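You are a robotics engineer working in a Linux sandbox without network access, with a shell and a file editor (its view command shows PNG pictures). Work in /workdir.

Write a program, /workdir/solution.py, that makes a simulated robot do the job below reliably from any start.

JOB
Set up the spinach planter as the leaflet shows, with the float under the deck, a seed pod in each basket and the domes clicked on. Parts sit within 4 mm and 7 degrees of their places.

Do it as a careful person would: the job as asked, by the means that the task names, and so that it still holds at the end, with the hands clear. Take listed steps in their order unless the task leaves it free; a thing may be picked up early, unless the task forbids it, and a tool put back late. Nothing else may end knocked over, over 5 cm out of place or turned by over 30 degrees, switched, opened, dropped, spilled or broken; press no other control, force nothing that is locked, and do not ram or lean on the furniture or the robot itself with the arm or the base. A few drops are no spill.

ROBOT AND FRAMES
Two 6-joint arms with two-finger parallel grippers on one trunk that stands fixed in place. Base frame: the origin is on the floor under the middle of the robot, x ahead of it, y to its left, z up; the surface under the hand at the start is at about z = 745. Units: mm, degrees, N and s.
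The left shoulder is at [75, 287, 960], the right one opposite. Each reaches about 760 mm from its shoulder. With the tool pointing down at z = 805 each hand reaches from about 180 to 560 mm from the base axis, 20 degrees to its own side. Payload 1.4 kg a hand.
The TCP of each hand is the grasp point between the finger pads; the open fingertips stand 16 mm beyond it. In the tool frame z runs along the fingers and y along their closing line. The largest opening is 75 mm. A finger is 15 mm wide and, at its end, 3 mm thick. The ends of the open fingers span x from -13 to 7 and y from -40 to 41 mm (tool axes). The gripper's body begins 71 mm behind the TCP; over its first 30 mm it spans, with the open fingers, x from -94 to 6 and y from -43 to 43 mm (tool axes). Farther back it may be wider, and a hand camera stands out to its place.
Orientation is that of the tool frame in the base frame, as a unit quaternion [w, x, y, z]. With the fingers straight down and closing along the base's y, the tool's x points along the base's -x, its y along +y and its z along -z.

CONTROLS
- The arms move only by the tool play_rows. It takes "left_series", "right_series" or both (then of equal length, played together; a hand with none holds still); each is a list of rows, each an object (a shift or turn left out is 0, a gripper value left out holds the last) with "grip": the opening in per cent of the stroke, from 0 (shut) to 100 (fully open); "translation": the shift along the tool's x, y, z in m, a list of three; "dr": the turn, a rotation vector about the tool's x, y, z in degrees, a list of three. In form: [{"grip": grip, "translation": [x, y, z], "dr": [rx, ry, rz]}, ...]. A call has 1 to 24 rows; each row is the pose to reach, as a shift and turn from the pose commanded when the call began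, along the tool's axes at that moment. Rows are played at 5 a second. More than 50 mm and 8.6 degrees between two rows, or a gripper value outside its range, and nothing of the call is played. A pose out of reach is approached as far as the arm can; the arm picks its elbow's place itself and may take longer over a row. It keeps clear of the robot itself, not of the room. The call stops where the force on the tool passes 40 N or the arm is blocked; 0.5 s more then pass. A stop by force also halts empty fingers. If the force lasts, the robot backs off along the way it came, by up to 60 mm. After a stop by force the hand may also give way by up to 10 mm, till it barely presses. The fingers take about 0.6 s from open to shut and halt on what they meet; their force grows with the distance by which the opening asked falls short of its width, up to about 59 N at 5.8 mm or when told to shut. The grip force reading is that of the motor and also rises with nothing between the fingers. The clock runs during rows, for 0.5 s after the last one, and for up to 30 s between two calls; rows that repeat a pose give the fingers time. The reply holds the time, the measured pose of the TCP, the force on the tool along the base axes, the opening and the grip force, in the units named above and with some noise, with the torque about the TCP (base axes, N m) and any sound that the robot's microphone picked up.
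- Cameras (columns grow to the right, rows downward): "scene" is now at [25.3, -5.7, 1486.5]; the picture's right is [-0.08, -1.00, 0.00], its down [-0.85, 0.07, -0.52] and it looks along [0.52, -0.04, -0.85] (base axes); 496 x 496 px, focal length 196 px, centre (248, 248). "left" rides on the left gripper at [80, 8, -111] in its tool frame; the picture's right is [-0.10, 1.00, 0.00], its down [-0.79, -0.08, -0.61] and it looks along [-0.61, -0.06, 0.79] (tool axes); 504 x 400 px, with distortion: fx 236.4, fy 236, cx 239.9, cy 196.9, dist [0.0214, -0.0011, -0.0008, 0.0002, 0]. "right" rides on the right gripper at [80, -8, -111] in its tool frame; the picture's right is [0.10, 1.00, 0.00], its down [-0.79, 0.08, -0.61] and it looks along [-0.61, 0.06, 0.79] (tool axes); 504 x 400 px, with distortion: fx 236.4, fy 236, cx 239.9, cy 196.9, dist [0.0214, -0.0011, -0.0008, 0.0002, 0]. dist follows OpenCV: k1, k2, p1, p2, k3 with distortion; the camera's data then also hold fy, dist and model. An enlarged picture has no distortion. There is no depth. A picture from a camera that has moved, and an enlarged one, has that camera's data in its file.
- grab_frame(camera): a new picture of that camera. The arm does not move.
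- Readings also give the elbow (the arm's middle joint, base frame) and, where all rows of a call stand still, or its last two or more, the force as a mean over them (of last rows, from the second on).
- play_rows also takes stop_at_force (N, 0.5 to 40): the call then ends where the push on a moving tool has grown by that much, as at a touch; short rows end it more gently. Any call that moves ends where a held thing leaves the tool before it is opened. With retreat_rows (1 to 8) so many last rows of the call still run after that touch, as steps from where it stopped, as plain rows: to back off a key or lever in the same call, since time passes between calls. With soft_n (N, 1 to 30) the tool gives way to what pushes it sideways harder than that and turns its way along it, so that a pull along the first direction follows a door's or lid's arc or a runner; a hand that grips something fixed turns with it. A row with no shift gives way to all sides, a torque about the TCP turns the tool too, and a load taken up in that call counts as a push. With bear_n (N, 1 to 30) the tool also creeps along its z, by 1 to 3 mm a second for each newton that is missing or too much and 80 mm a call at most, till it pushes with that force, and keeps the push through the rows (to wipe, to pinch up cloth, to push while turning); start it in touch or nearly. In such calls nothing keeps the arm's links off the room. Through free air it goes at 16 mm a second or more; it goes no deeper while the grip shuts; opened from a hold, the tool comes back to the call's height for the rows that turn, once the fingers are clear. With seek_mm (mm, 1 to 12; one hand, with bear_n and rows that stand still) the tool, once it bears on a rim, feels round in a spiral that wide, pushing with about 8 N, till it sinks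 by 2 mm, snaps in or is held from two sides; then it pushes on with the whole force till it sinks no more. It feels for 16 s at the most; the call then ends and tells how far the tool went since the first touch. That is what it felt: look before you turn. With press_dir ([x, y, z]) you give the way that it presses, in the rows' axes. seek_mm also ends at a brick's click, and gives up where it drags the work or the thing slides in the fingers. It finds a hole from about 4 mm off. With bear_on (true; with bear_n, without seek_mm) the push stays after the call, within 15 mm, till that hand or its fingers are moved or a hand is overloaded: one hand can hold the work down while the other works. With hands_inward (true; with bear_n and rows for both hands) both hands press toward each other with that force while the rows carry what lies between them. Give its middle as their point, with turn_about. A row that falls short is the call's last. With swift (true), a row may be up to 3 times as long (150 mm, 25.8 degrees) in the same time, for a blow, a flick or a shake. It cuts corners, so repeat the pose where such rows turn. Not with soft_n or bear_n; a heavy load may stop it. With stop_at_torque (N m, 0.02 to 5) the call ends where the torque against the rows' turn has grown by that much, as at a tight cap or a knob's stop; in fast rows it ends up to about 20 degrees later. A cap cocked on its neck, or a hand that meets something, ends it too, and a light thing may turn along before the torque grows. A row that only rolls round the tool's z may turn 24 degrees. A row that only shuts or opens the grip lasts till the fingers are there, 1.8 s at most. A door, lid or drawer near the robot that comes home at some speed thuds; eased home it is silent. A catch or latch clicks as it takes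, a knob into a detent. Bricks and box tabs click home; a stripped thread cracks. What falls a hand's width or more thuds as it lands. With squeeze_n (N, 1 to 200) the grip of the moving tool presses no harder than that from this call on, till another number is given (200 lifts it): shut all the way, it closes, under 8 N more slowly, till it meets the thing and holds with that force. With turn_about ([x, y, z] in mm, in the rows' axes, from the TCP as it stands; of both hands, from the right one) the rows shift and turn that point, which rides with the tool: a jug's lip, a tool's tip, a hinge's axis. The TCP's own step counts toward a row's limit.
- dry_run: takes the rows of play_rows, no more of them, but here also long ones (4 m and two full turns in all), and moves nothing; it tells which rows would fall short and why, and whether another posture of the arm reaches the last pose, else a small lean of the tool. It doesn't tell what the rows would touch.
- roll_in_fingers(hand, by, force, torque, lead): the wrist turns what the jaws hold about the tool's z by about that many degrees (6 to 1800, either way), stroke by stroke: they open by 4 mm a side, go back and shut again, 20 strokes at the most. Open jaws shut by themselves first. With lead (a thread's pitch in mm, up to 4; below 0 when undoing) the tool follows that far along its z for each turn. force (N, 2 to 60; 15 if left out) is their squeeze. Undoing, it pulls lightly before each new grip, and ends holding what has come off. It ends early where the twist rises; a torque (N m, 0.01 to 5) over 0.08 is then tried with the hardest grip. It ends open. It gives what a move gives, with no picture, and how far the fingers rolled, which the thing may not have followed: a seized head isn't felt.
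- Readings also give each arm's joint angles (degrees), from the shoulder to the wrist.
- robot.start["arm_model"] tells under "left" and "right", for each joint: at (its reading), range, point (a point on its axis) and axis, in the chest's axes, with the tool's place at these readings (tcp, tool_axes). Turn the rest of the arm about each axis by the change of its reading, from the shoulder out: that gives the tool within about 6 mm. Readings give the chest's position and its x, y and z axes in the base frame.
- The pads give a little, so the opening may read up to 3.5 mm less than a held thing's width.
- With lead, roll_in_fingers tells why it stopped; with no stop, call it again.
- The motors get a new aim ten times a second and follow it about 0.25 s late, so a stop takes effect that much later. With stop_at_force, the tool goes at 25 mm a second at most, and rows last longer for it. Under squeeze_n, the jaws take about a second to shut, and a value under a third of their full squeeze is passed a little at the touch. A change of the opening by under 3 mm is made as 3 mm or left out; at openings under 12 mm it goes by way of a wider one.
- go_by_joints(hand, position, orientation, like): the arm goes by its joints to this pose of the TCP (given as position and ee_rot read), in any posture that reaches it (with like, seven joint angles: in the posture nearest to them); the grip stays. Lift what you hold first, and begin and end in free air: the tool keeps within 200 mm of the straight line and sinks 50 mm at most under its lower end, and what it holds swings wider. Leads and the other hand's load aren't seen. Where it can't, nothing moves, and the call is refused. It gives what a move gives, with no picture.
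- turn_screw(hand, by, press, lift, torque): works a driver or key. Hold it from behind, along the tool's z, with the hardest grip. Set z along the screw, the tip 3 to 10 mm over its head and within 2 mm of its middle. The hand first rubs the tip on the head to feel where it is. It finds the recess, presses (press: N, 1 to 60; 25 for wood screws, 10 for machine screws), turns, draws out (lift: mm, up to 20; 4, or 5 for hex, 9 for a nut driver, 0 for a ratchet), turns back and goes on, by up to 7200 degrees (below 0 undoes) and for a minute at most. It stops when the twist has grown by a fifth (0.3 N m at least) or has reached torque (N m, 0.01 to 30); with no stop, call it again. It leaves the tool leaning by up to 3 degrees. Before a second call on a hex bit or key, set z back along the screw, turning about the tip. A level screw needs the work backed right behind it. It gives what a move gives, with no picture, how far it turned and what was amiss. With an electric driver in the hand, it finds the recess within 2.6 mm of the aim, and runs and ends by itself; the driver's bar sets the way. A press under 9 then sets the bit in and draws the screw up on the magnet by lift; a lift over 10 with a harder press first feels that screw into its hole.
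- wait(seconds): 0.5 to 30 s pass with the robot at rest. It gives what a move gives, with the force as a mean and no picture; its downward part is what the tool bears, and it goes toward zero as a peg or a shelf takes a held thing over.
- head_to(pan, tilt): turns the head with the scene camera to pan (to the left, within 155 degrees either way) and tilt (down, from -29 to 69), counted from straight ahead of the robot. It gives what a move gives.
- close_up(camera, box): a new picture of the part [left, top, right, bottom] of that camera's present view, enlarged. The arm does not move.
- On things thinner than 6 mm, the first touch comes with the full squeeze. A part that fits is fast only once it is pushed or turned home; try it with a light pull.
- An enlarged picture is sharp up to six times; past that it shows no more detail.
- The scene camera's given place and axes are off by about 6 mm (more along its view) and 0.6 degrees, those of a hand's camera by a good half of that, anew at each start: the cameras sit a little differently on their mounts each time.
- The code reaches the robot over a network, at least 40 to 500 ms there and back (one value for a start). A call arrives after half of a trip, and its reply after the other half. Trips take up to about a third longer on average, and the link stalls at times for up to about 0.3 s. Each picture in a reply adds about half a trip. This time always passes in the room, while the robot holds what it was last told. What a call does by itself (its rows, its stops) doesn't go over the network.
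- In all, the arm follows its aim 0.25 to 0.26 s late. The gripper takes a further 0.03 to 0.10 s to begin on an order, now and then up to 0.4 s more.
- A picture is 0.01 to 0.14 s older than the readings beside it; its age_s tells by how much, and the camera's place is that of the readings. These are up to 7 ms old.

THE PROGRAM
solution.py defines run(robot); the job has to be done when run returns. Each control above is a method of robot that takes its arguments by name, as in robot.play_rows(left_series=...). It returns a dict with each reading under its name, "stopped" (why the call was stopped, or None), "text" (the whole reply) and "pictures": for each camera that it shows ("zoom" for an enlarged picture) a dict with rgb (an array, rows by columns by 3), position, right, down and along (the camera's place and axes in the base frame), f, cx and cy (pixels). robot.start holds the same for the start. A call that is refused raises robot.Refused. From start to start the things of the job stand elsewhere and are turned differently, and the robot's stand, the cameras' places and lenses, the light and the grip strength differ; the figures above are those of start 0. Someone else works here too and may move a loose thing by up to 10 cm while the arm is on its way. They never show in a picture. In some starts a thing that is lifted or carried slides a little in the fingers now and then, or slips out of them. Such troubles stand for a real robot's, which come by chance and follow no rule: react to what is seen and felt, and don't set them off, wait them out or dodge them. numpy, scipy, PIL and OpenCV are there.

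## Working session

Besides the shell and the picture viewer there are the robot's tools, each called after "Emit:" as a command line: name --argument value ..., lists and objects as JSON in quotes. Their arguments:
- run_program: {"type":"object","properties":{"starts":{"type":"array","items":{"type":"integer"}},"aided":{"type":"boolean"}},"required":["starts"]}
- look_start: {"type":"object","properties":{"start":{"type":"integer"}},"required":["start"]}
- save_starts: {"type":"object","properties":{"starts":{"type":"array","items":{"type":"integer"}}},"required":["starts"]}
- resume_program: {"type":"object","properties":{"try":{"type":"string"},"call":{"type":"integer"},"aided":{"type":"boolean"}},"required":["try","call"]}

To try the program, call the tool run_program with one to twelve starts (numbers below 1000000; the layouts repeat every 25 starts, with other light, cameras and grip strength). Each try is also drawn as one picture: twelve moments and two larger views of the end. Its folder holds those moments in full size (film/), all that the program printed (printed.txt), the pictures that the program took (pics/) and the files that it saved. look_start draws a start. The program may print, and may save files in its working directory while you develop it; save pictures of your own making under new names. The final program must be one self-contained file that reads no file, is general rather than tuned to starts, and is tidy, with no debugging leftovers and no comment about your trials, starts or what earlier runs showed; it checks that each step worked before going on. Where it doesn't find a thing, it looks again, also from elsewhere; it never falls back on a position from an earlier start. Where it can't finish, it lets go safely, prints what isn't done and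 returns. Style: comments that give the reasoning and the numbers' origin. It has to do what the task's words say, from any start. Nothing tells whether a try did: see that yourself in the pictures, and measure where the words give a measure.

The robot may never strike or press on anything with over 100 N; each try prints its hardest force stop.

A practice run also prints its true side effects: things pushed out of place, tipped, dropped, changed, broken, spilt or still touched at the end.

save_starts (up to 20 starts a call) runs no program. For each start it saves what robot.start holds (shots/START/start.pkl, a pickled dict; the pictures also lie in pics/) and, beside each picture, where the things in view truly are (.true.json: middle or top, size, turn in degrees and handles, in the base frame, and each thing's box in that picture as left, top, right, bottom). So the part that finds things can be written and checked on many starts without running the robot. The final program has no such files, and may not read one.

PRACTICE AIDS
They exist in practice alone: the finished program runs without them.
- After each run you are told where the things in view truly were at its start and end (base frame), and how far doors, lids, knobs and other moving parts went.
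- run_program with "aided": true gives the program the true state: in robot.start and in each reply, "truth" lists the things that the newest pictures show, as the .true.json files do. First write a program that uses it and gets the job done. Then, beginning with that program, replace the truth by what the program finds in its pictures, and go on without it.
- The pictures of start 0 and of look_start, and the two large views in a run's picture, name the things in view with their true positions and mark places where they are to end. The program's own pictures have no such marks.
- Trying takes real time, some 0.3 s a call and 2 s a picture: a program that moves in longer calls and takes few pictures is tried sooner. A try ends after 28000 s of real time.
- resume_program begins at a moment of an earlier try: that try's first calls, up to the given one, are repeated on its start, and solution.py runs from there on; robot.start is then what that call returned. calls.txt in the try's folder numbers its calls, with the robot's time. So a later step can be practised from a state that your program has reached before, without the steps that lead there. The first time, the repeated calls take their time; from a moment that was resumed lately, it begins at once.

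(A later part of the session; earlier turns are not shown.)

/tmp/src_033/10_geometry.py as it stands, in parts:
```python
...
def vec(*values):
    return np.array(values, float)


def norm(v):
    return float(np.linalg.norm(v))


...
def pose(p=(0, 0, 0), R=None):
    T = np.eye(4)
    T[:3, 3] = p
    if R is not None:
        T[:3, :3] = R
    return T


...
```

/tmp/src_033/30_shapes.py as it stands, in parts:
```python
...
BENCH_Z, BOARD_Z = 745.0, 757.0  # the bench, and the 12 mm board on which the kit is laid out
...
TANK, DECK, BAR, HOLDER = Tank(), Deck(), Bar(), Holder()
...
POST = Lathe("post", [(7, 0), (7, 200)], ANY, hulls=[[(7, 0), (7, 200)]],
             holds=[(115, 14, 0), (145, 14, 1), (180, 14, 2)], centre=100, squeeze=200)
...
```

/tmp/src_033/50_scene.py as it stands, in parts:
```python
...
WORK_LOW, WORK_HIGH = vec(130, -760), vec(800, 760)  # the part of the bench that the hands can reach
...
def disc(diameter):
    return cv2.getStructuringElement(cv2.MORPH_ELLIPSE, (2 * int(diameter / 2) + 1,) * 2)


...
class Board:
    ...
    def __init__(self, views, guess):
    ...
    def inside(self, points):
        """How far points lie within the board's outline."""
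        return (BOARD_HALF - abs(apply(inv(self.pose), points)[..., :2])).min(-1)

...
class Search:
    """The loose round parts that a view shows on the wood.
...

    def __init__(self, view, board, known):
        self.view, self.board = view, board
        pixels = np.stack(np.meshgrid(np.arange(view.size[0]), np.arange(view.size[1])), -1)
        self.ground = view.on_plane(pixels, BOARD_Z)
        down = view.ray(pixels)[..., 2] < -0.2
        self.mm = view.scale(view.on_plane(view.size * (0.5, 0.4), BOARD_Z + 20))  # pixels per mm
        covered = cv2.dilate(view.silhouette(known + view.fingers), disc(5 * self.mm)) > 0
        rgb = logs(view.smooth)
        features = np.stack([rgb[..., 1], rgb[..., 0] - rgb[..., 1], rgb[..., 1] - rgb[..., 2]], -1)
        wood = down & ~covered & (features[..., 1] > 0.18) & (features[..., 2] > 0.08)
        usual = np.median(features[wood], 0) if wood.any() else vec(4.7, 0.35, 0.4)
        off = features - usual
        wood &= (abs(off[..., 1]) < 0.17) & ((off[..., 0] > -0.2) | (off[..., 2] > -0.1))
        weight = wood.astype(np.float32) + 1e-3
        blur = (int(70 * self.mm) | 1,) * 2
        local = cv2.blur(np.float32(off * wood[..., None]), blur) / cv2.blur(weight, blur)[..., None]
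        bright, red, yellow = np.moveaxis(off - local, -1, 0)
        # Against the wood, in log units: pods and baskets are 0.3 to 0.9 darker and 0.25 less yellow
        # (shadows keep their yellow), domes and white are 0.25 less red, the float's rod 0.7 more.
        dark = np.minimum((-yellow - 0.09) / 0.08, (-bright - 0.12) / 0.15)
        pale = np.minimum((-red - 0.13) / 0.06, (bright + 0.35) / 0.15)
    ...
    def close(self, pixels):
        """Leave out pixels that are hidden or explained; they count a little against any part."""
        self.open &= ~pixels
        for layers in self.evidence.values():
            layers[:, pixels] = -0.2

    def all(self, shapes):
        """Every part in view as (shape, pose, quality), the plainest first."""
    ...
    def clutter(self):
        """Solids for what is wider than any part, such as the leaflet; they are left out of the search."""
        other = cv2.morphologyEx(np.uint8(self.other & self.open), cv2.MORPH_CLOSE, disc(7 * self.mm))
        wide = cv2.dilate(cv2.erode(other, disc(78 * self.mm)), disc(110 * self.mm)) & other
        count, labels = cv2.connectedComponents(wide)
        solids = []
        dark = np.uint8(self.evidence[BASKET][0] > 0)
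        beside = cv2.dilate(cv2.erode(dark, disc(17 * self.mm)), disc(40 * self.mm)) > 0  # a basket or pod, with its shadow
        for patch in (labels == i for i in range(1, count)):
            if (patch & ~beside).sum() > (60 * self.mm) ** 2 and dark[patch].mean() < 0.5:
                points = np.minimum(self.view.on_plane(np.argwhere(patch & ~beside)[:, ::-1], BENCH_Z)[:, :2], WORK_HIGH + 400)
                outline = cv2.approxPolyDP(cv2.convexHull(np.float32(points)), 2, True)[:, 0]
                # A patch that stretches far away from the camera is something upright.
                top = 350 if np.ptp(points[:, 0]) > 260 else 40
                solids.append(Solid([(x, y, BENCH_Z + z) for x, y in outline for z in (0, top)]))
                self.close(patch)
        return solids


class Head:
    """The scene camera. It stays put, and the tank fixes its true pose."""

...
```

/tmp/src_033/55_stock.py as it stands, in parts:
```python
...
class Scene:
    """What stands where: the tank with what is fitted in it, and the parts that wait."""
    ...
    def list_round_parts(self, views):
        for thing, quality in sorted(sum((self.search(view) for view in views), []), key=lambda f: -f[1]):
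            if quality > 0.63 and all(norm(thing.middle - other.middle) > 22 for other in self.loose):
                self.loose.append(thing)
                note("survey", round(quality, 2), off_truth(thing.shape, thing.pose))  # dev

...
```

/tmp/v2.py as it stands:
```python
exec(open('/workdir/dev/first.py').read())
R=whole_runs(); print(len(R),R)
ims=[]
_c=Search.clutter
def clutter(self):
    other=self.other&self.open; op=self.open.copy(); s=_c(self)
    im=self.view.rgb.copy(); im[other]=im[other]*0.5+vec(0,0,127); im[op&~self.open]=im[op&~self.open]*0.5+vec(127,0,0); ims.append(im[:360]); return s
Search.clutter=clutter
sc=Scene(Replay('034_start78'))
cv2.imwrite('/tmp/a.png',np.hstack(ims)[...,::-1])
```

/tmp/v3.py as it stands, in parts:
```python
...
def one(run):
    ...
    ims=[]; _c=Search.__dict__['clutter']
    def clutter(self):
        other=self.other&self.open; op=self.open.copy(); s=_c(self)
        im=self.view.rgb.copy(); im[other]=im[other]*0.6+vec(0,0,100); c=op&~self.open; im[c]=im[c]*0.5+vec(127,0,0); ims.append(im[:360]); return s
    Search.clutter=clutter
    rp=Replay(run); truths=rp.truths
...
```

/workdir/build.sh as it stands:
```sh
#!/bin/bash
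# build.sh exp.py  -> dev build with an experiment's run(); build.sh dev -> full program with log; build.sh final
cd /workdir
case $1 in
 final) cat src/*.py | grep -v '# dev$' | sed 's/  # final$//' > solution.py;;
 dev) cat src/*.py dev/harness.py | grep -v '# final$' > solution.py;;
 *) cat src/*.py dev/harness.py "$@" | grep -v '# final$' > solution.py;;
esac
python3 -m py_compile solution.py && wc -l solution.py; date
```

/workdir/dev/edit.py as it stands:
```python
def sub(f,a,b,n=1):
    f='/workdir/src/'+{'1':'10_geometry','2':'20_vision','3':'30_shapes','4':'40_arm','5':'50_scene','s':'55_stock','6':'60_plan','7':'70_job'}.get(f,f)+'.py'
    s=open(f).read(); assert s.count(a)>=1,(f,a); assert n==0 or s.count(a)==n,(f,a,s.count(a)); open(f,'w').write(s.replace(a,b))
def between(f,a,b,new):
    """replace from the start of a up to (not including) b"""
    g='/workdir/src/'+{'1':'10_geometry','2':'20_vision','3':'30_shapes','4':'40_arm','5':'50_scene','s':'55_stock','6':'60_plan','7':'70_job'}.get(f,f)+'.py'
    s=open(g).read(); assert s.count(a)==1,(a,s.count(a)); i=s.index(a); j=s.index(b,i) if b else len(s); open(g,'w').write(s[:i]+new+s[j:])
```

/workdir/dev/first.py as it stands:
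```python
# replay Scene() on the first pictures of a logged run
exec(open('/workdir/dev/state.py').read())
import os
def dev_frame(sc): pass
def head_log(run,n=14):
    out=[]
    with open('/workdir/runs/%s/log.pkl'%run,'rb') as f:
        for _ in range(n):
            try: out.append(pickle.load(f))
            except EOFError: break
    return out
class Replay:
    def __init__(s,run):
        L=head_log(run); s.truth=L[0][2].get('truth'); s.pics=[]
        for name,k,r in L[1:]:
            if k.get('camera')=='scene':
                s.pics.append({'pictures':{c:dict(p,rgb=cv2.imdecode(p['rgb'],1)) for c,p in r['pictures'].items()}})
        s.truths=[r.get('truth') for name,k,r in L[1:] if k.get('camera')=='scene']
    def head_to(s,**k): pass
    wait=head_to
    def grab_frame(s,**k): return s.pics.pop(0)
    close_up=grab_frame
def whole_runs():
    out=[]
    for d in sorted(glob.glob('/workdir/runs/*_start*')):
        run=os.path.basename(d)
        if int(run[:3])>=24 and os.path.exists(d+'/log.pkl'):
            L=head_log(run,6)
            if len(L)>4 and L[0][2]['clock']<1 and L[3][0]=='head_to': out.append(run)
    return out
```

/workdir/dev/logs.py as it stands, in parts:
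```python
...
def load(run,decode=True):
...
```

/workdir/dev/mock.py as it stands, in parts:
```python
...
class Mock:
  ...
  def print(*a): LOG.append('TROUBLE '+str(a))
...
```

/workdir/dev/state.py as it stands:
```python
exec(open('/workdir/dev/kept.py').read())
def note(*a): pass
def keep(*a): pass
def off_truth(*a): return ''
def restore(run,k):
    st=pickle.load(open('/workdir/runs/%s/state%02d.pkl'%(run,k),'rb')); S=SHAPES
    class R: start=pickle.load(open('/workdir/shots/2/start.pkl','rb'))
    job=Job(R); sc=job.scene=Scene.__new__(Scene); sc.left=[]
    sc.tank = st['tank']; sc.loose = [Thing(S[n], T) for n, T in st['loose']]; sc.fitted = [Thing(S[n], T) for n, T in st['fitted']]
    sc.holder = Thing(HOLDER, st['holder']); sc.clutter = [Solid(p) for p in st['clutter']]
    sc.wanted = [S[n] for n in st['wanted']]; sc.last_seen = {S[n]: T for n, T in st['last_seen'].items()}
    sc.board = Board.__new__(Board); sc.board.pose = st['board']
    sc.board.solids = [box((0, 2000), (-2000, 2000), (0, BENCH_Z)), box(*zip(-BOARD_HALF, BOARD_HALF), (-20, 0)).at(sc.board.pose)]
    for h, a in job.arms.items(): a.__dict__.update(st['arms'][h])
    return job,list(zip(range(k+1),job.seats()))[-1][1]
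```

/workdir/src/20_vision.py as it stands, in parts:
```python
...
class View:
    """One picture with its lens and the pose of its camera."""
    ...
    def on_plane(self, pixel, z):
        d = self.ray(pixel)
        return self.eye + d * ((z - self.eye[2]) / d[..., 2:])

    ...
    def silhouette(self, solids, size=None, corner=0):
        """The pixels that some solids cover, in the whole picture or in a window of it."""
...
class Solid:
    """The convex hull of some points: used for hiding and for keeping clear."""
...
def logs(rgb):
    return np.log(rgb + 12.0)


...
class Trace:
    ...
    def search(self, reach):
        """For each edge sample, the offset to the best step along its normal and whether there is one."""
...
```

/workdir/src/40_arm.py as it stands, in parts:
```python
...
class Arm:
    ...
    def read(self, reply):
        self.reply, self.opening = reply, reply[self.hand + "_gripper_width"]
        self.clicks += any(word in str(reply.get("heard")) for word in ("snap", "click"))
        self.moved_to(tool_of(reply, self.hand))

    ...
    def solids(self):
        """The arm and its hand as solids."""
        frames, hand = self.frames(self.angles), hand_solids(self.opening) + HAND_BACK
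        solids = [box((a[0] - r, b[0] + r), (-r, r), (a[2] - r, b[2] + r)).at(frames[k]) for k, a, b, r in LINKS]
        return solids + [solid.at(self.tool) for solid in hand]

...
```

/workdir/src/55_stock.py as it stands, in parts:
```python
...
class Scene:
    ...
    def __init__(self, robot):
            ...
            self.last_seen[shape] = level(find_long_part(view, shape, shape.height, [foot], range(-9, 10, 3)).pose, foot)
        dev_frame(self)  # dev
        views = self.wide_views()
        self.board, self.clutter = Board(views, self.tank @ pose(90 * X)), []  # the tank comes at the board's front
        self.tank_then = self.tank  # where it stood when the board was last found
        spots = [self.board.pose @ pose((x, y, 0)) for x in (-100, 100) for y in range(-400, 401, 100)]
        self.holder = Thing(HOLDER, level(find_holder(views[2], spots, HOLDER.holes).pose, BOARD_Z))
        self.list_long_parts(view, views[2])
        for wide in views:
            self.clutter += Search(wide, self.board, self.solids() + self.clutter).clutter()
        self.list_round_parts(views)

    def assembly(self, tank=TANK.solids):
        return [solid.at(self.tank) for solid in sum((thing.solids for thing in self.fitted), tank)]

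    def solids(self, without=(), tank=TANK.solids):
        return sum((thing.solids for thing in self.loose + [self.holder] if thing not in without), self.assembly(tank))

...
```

View /workdir/pics/m1.png

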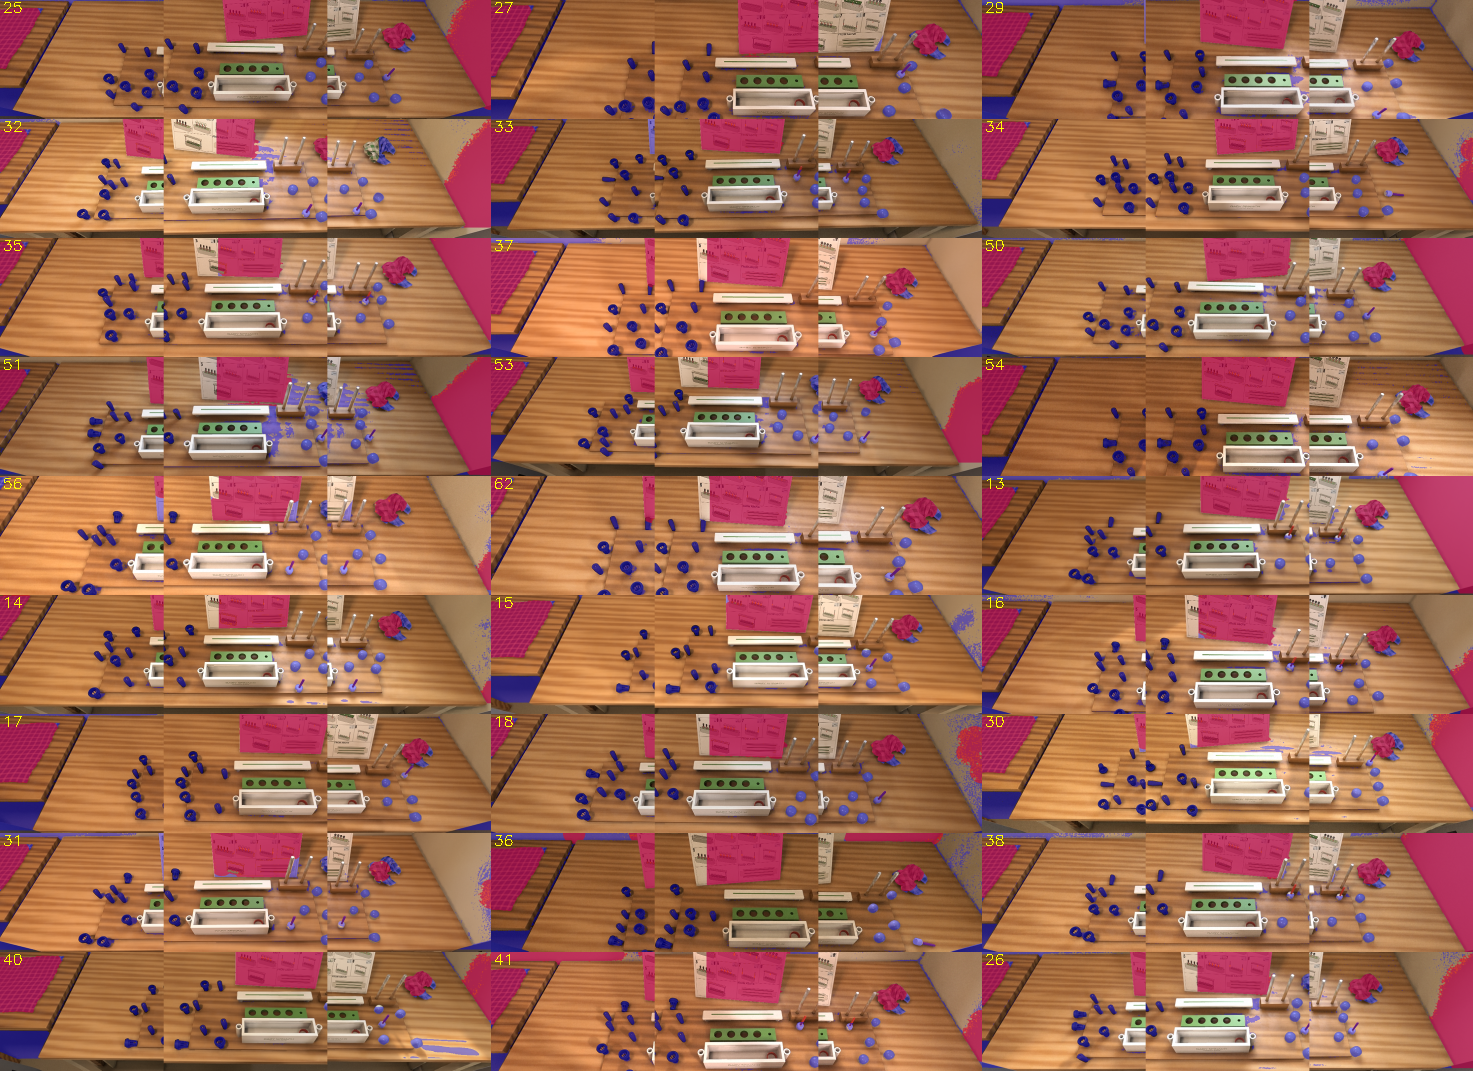

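View /workdir/pics/m2.png

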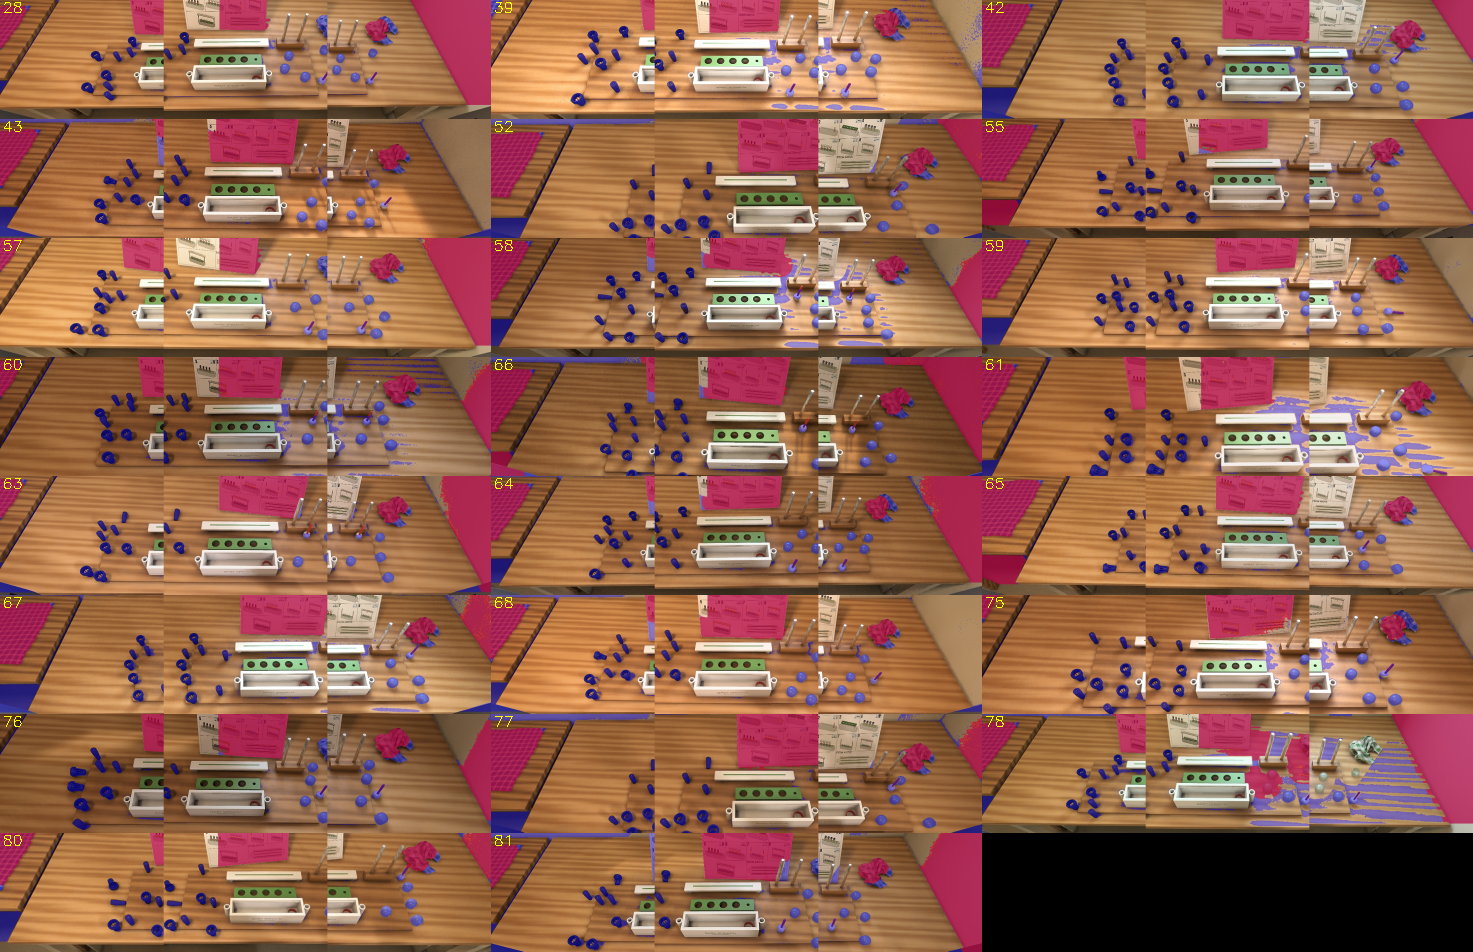

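```bash
cd /workdir && cat > /tmp/v4.py <<'EOF'
exec(open('/workdir/dev/first.py').read())
def feats(run,i):
    rp=Replay(run); v=View(rp.pics[i]['pictures']['zoom']); rgb=logs(v.smooth)
    return np.stack([rgb[..., 1], rgb[..., 0] - rgb[..., 1], rgb[..., 1] - rgb[..., 2]], -1),v
f,v=feats('034_start78',4)
for name,(x,y) in dict(woodL=(40,230),woodM=(200,295),sheen=(345,200),sheen2=(420,190),sheen3=(400,280),benchR=(470,130),behind=(330,110),dome1=(382,188),dome2=(368,228),dome3=(432,255),leaflet=(90,80),leaflet2=(300,60),cloth=(485,90)).items():
    p=f[y-4:y+5,x-4:x+5].reshape(-1,3); print(name,np.median(p,0),p.std(0))
ims=[]
for run in ('034_start78','034_start61','025_start51'):
    f,v=feats(run,4)
    ims.append(np.hstack([cv2.applyColorMap(np.uint8(np.clip((f[:340,:,k]+0.1)/(0.7,0.9)[k-1],0,1)*255),cv2.COLORMAP_JET) for k in (1,2)]+[v.rgb[:340,:,::-1]]))
cv2.imwrite('/tmp/a.png',np.vstack(ims))
EOF
python3 /tmp/v4.py
```

```text
woodL [4.92 0.28 0.4 ] [0.09 0.02 0.01]
woodM [4.63 0.31 0.36] [0.11 0.01 0.02]
sheen [5.25 0.12 0.13] [0.03 0.01 0.01]
sheen2 [5.11 0.18 0.26] [0.08 0.01 0.01]
sheen3 [5.04 0.19 0.26] [0.05 0.   0.01]
benchR [5.13 0.16 0.25] [0.02 0.01 0.01]
behind [5.28 0.1  0.13] [0.05 0.02 0.01]
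dome1 [ 5.11 -0.02  0.15] [0.09 0.02 0.04]
dome2 [ 5.12 -0.01  0.18] [0.08 0.02 0.04]
dome3 [ 5.08 -0.    0.18] [0.1  0.02 0.04]
leaflet [5.29 0.08 0.17] [0.01 0.   0.  ]
leaflet2 [5.36 0.04 0.12] [0.01 0.   0.  ]
cloth [5.21 0.01 0.11] [0.41 0.05 0.09]
```

View /tmp/a.png

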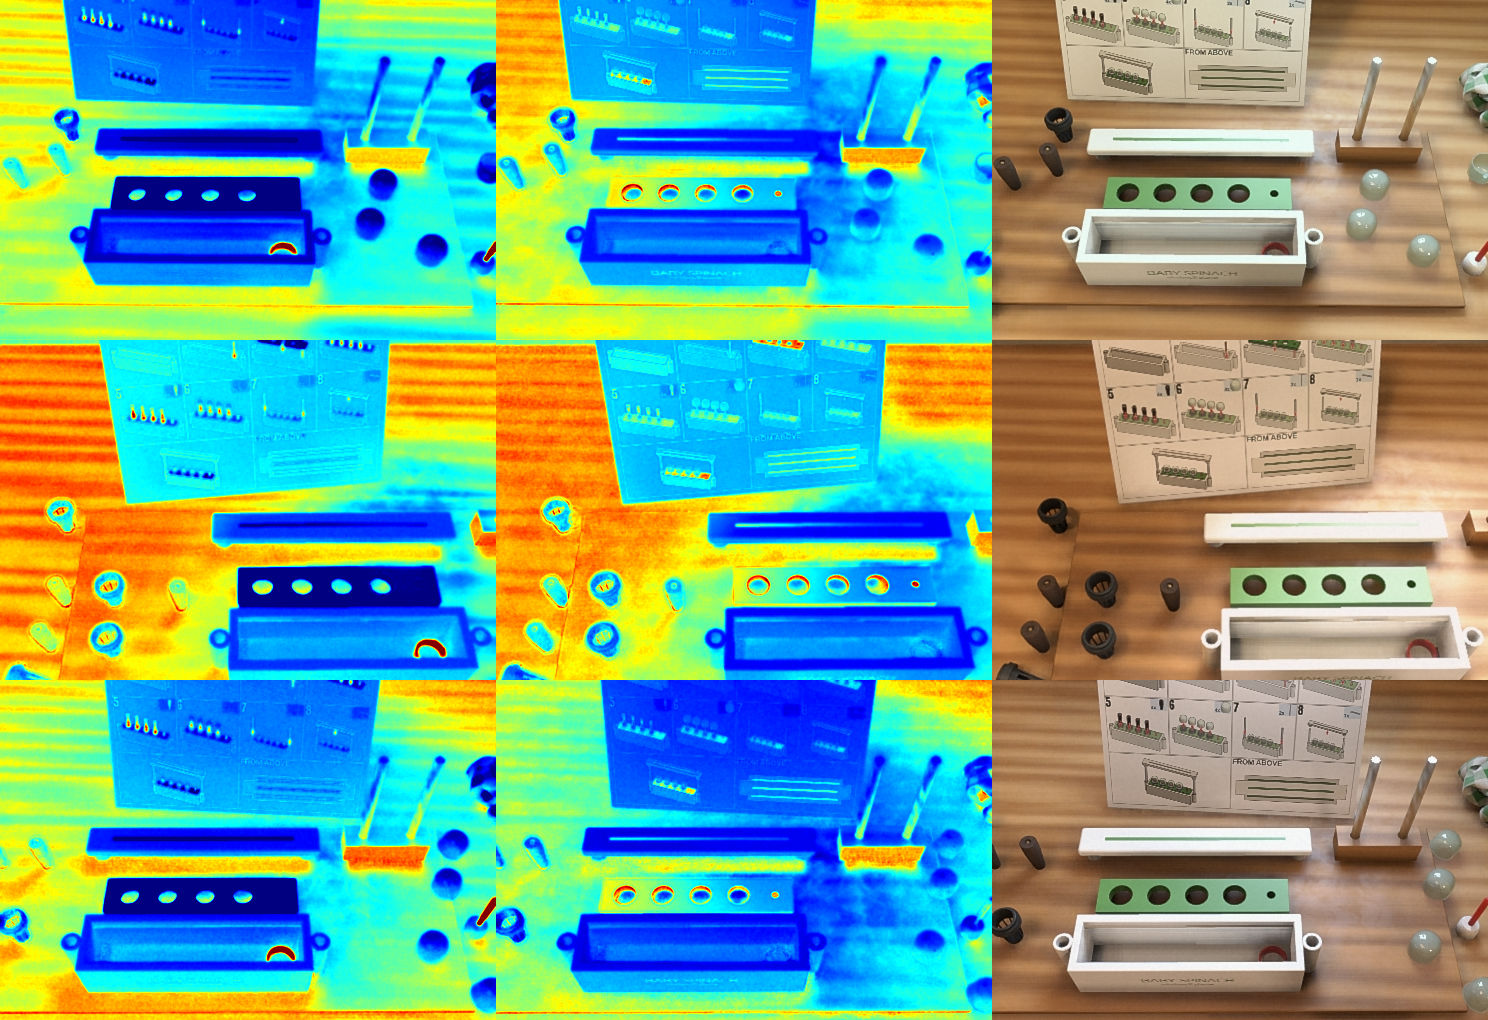

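```bash
cd /workdir && cat > /tmp/v5.py <<'EOF'
exec(open('/workdir/dev/first.py').read())
from multiprocessing import Pool
def one(run):
    cv2.setNumThreads(1)
    rp=Replay(run); pics=list(rp.pics); sc=Scene(rp)
    views=[]
    for p in pics[3:6]:
        v=View(p['pictures']['zoom']); v.pose=sc.head.correction@v.given; views.append(v)
    pickle.dump((views,sc.board.pose,[(t.shape.name,t.pose) for t in sc.loose],sc.tank,sc.holder.pose,[s.points for s in sc.clutter]),open('/tmp/sc_%s.pkl'%run,'wb'))
    out=[]
    for v in views[1:]:
        rgb=logs(v.smooth); red=rgb[...,0]-rgb[...,1]; yel=rgb[...,1]-rgb[...,2]
        s=Search(v,sc.board,sc.solids()); cl=v.silhouette(sc.clutter)>0
        w=s.open&(red>0.18)&(yel>0.08); b=s.open&(s.ground[...,0]<sc.board.pose[0,3]+130)&(abs(s.ground[...,1]-sc.board.pose[1,3])<470)
        leaf=(s.ground[...,0]>sc.board.pose[0,3]+260)&(abs(s.ground[...,1]-sc.board.pose[1,3])<100)
        out+=[np.median(red[w]),np.percentile(red[b],3),np.percentile(red[b],15),np.median(red[leaf]) if leaf.any() else np.nan]
    real=[t for t in sc.loose if t.shape not in (DECK,BAR,POST)]
    sc.clutter=[]; sc.loose=[t for t in sc.loose if t not in real]
    F=sum((sc.search(v) for v in views),[])
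    false=[(t.shape.name,round(q,2),t.middle.round()) for t,q in F if all(norm(t.middle-r.middle)>22 for r in real)]
    return run,np.array(out),sorted(false,key=lambda f:-f[1])[:3],min(max([q for t,q in F if norm(t.middle-r.middle)<22],default=0) for r in real)
if __name__=='__main__':
    for r,o,f,m in sorted(Pool(2).map(one,whole_runs(),1),key=lambda x:x[1][1]): print(r[9:],o,round(m,2),[x for x in f if x[1]>0.6])
EOF
time python3 /tmp/v5.py | sed 's/array//g; s/np.float64//g' | cut -c1-200
```

```text
78 [ 0.28  0.05  0.15  0.05  0.21 -0.02  0.13   nan] 0.86 [('dome', (0.81), ([ 526., -205.,  773.])), ('dome', (0.81), ([ 527., -205.,  773.])), ('dome', (0.7), ([ 453., -177.,  773.]))]
58 [0.32 0.13 0.23 0.1  0.26 0.11 0.18  nan] 0.72 []
39 [0.34 0.14 0.24 0.1  0.3  0.11 0.2   nan] 0.81 []
51 [0.3  0.15 0.2  0.08 0.26 0.17 0.2   nan] 0 []
61 [0.38 0.16 0.3  0.13 0.32 0.07 0.14 0.13] 0 []
60 [0.36 0.18 0.22 0.14 0.24 0.17 0.19  nan] 0 []
75 [0.37 0.18 0.25 0.14 0.35 0.17 0.23  nan] 0.77 []
26 [0.32 0.19 0.23 0.1  0.28 0.19 0.22  nan] 0.84 []
32 [0.3  0.2  0.25 0.09 0.3  0.22 0.24  nan] 0.71 []
42 [0.29 0.2  0.26 0.06 0.24 0.19 0.21 0.05] 0 []
53 [0.35 0.2  0.24 0.13 0.3  0.21 0.23  nan] 0.65 []
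67 [0.34 0.21 0.27 0.1  0.29 0.16 0.22 0.09] 0.84 []
14 [0.37 0.21 0.26 0.13 0.32 0.19 0.23  nan] 0.77 []
59 [0.34 0.21 0.27 0.12 0.3  0.2  0.24 0.13] 0.8 []
13 [0.36 0.21 0.26 0.12 0.25 0.21 0.23  nan] 0 []
50 [0.33 0.22 0.28 0.1  0.28 0.2  0.25  nan] 0.83 []
29 [0.4  0.23 0.35 0.15 0.34 0.17 0.23 0.15] 0.79 []
76 [0.35 0.23 0.25 0.14 0.29 0.23 0.24  nan] 0.84 []
30 [0.34 0.24 0.28 0.1  0.29 0.22 0.25 0.12] 0.75 []
57 [0.31 0.24 0.27 0.08 0.31 0.24 0.26  nan] 0.78 []
28 [0.32 0.24 0.28 0.13 0.3  0.25 0.27  nan] 0.71 []
16 [0.35 0.24 0.29 0.13 0.3  0.23 0.26  nan] 0.81 []
38 [0.34 0.24 0.29 0.12 0.29 0.23 0.26  nan] 0.82 []
81 [0.34 0.26 0.29 0.12 0.31 0.26 0.27  nan] 0.82 []
65 [0.35 0.26 0.3  0.1  0.28 0.23 0.25 0.08] 0.76 []
33 [0.38 0.27 0.32 0.14 0.36 0.25 0.29  nan] 0.82 []
35 [0.36 0.27 0.31 0.14 0.31 0.25 0.29  nan] 0.73 []
66 [0.35 0.27 0.3  0.11 0.36 0.28 0.33  nan] 0 []
55 [0.37 0.27 0.33 0.13 0.31 0.26 0.29 0.13] 0.74 []
54 [0.43 0.28 0.4  0.18 0.3  0.19 0.25 0.17] 0.74 []
56 [0.38 0.28 0.33 0.14 0.35 0.27 0.29  nan] 0.82 []
62 [0.36 0.28 0.32 0.12 0.34 0.27 0.29 0.12] 0.68 []
63 [0.34 0.28 0.31 0.13 0.34 0.28 0.3   nan] 0.82 []
64 [0.37 0.29 0.32 0.12 0.37 0.28 0.32  nan] 0.82 []
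18 [0.36 0.29 0.32 0.12 0.35 0.28 0.31  nan] 0.82 []
40 [0.38 0.3  0.33 0.12 0.33 0.19 0.28 0.11] 0 []
52 [0.35 0.3  0.32 0.1  0.35 0.28 0.31 0.1 ] 0 []
80 [0.37 0.3  0.33 0.12 0.37 0.3  0.32 0.12] 0.85 []
15 [0.39 0.31 0.34 0.14 0.38 0.29 0.33 0.13] 0 []
25 [0.38 0.31 0.34 0.13 0.36 0.3  0.32  nan] 0.87 []
43 [0.4  0.32 0.36 0.17 0.39 0.29 0.34  nan] 0.87 []
68 [0.4  0.32 0.35 0.16 0.39 0.31 0.35  nan] 0.85 []
34 [0.38 0.32 0.35 0.14 0.37 0.31 0.33 0.14] 0.83 []
31 [0.39 0.33 0.36 0.17 0.36 0.33 0.34  nan] 0.82 []
77 [0.39 0.34 0.36 0.14 0.37 0.31 0.34 0.14] 0 []
17 [0.41 0.35 0.37 0.17 0.38 0.31 0.33 0.16] 0.8 []
41 [0.42 0.36 0.4  0.19 0.37 0.32 0.34  nan] 0.8 []
36 [0.41 0.36 0.38 0.14 0.37 0.28 0.33 0.14] 0 []
27 [0.41 0.36 0.38 0.16 0.36 0.28 0.31 0.15] 0 []
37 [0.45 0.4  0.42 0.19 0.43 0.37 0.4  0.18] 0.85 []
real	4m29.716s
user	8m40.218s
sys	0m10.300s
```

```bash
cd /workdir && grep -n "BOARD_HALF\s*=" src/*.py; sed -n '/^class Solid/,/^def box/p' src/10_geometry.py; sed -n '/^class Room/,$p' src/10_geometry.py; cat > /tmp/e2.py <<'EOF'
exec(open('/workdir/dev/edit.py').read())
sub('5',"""    def __init__(self, view, board, known):
        self.view, self.board = view, board
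""","""    def __init__(self, view, board, known, least_red=0.18):
        self.view, self.board = view, board
""")
sub('5',"(features[..., 1] > 0.18)","(features[..., 1] > least_red)")
sub('5',"""        usual = np.median(features[wood], 0) if wood.any() else vec(4.7, 0.35, 0.4)
        off = features - usual
""","""        self.usual = np.median(features[wood], 0) if wood.any() else vec(4.7, 0.35, 0.4)
        off = features - self.usual
""")
sub('5','''    def clutter(self):
        """Solids for what is wider than any part, such as the leaflet; they are left out of the search."""
        other = cv2.morphologyEx(np.uint8(self.other & self.open), cv2.MORPH_CLOSE, disc(7 * self.mm))
''','''    def clutter(self, parts):
        """Solids for what stands off the board and is wider than any part, such as the leaflet.

        A sheen on the wood may pass for that too, so a solid begins behind any of the parts that it would enclose.
        """
        other = self.other & self.open & (self.board.inside(self.ground) < -10)
        other = cv2.morphologyEx(np.uint8(other), cv2.MORPH_CLOSE, disc(7 * self.mm))
''')
between('5',"            if (patch & ~beside).sum()","        return solids\n",'''            points = np.minimum(self.view.on_plane(np.argwhere(patch & ~beside)[:, ::-1], BENCH_Z)[:, :2], WORK_HIGH + 400)
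            for x, y, _ in (part.middle for part in parts):
                if len(points) and cv2.pointPolygonTest(cv2.convexHull(np.float32(points)), (x, y), False) > 0:
                    points = points[points[:, 0] > x + 50]
            if len(points) > (60 * self.mm) ** 2 and dark[patch].mean() < 0.5:
                outline = cv2.approxPolyDP(cv2.convexHull(np.float32(points)), 2, True)[:, 0]
                # A patch that stretches far away from the camera is something upright.
                top = 350 if np.ptp(points[:, 0]) > 260 else 40
                solids.append(Solid([(x, y, BENCH_Z + z) for x, y in outline for z in (0, top)]))
                self.close(patch)  # dev
''')
sub('s',"""        for wide in views:
            self.clutter += Search(wide, self.board, self.solids() + self.clutter).clutter()
        self.list_round_parts(views)
""","""        self.list_round_parts(views)
        # The leaflet is 0.24 less red than the wood, whatever the camera's cast; a sheen takes off up to 0.18.
        least_red = min(max(Search(wide, self.board, []).usual[1] for wide in views) - 0.18, 0.18)
        for wide in views:
            self.clutter += Search(wide, self.board, self.solids() + self.clutter, least_red).clutter(self.loose)
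        self.list_round_parts(views)
""")
EOF
python3 /tmp/e2.py; sed -n '/def clutter/,/^class Head/p' src/50_scene.py; sed -i 's/def clutter(self):/def clutter(self,*a):/; s/s=_c(self)/s=_c(self,*a)/' /tmp/v3.py /tmp/v2.py; python3 /tmp/v2.py >/dev/null
```

```text
src/30_shapes.py:8:BOARD_HALF = vec(160, 380)
    def clutter(self, parts):
        """Solids for what stands off the board and is wider than any part, such as the leaflet.

        A sheen on the wood may pass for that too, so a solid begins behind any of the parts that it would enclose.
        """
        other = self.other & self.open & (self.board.inside(self.ground) < -10)
        other = cv2.morphologyEx(np.uint8(other), cv2.MORPH_CLOSE, disc(7 * self.mm))
        wide = cv2.dilate(cv2.erode(other, disc(78 * self.mm)), disc(110 * self.mm)) & other
        count, labels = cv2.connectedComponents(wide)
        solids = []
        dark = np.uint8(self.evidence[BASKET][0] > 0)
        beside = cv2.dilate(cv2.erode(dark, disc(17 * self.mm)), disc(40 * self.mm)) > 0  # a basket or pod, with its shadow
        for patch in (labels == i for i in range(1, count)):
            points = np.minimum(self.view.on_plane(np.argwhere(patch & ~beside)[:, ::-1], BENCH_Z)[:, :2], WORK_HIGH + 400)
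            for x, y, _ in (part.middle for part in parts):
                if len(points) and cv2.pointPolygonTest(cv2.convexHull(np.float32(points)), (x, y), False) > 0:
                    points = points[points[:, 0] > x + 50]
            if len(points) > (60 * self.mm) ** 2 and dark[patch].mean() < 0.5:
                outline = cv2.approxPolyDP(cv2.convexHull(np.float32(points)), 2, True)[:, 0]
                # A patch that stretches far away from the camera is something upright.
                top = 350 if np.ptp(points[:, 0]) > 260 else 40
                solids.append(Solid([(x, y, BENCH_Z + z) for x, y in outline for z in (0, top)]))
                self.close(patch)  # dev
        return solids


class Head:
```

View /tmp/a.png

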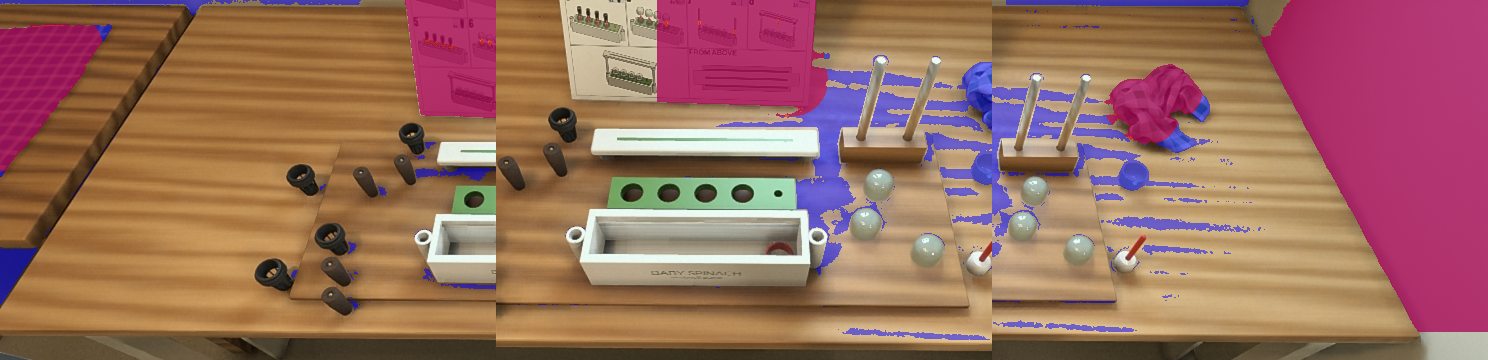

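```bash
cd /workdir && time python3 /tmp/v3.py new; cat > /tmp/v6.py <<'EOF'
import pickle,numpy as np
np.set_printoptions(precision=0,suppress=True,linewidth=200)
A=dict(pickle.load(open('/tmp/first_old.pkl','rb'))); B=dict(pickle.load(open('/tmp/first_new.pkl','rb')))
def near(c):
    return sorted([tuple(np.r_[p.min(0)[:2],p.max(0)[1:]].round()) for p in c[4] if p[:,0].min()<850 and p[:,1].min()<600 and p[:,1].max()>-700])
for r in A:
    a,b=near(A[r]),near(B[r])
    if len(a)!=len(b) or abs(np.array(a)-np.array(b)).max()>15: print(r,'\n  ',np.array(a).tolist(),'\n  ',np.array(b).tolist())
EOF
python3 /tmp/v6.py | sed 's/\.0//g'
```

```text
024_start37 [1, 4, 4, 4, 2] 12
025_start62 [1, 5, 4, 4, 2] -3
024_start27 
   [[569, -486, -3, 1095], [576, -797, -607, 785]] 
   [[576, -797, -607, 785], [583, -486, -3, 1095]]
024_start32 
   [[675, -468, -376, 785], [679, -68, 185, 1095], [719, 165, 496, 1095]] 
   [[675, -470, -378, 785], [695, -59, 185, 1095], [722, 165, 490, 1095]]
025_start51 
   [[619, -266, 186, 1095], [630, -578, -381, 785], [663, 158, 321, 1095]] 
   [[633, -577, -391, 785], [641, -266, 186, 1095], [663, 158, 319, 1095]]
025_start62 
   [[579, -730, -534, 785], [606, -342, 173, 1095], [636, 143, 233, 1095]] 
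   [[579, -730, -534, 785], [606, -342, 173, 1095], [618, 142, 233, 1095]]
033_start39 
   [[684, -578, -441, 785], [723, 151, 250, 785], [729, -266, 173, 1095]] 
   [[723, 151, 250, 785], [729, -266, 173, 1095]]
033_start57 
   [[678, -580, -386, 785], [702, -91, 166, 1095], [734, 150, 445, 1095]] 
   [[683, -536, -393, 785], [705, -90, 164, 1095], [737, 148, 445, 1095]]
034_start78 
   [[412, -258, -77, 785], [492, -465, -287, 1095], [636, -245, 186, 1095], [727, 165, 438, 1095]] 
   [[656, -589, -379, 785], [692, -149, 186, 1095], [727, 165, 414, 1095]]
034_start81 
   [[624, -344, 222, 1095], [626, -585, -389, 785]] 
   [[626, -585, -389, 785], [630, -344, 222, 1095]]
real	4m33.815s
user	8m43.454s
sys	0m12.012s
```

```bash
cd /workdir && cat > /tmp/e3.py <<'EOF'
exec(open('/workdir/dev/edit.py').read())
sub('s',"""        self.list_round_parts(views)
        # The leaflet""","""        known = self.solids()
        self.list_round_parts(views)
        # The leaflet""")
sub('s',"self.solids() + self.clutter, least_red)","known + self.clutter, least_red)")
EOF
python3 /tmp/e3.py; time python3 /tmp/v3.py new;  python3 /tmp/v6.py | sed 's/\.0//g'
```

```text
024_start37 [1, 4, 4, 4, 2] 18
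025_start62 [1, 5, 4, 4, 2] 14
024_start27 
   [[569, -486, -3, 1095], [576, -797, -607, 785]] 
   [[576, -797, -607, 785], [583, -486, -3, 1095]]
024_start32 
   [[675, -468, -376, 785], [679, -68, 185, 1095], [719, 165, 496, 1095]] 
   [[675, -470, -378, 785], [695, -59, 185, 1095], [722, 165, 490, 1095]]
025_start51 
   [[619, -266, 186, 1095], [630, -578, -381, 785], [663, 158, 321, 1095]] 
   [[633, -577, -391, 785], [641, -266, 186, 1095], [663, 158, 319, 1095]]
033_start39 
   [[684, -578, -441, 785], [723, 151, 250, 785], [729, -266, 173, 1095]] 
   [[723, 151, 250, 785], [729, -266, 173, 1095]]
033_start57 
   [[678, -580, -386, 785], [702, -91, 166, 1095], [734, 150, 445, 1095]] 
   [[683, -536, -393, 785], [705, -90, 164, 1095], [737, 148, 445, 1095]]
034_start78 
   [[412, -258, -77, 785], [492, -465, -287, 1095], [636, -245, 186, 1095], [727, 165, 438, 1095]] 
   [[656, -589, -379, 785], [692, -149, 186, 1095], [727, 165, 414, 1095]]
034_start81 
   [[624, -344, 222, 1095], [626, -585, -389, 785]] 
   [[626, -585, -389, 785], [630, -344, 222, 1095]]
real	5m18.027s
user	10m5.222s
sys	0m13.872s
```

```bash
cd /workdir && rm -rf /tmp/src_035 && cp -r src /tmp/src_035 && ./build.sh dev && timeout 500 python3 dev/mock.py 2 | tail -2
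```

```text
2650 solution.py
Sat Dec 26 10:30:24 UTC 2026
   | dome | meet [ 431.3 -116.8  940. ] [  3.1  14.  136.9 -35.3 -54.3  38.3] [ -31.    49.    83.4    1.6   62.  -108.1] hold [-0.  0. 17.] 40
263 1982 78
```

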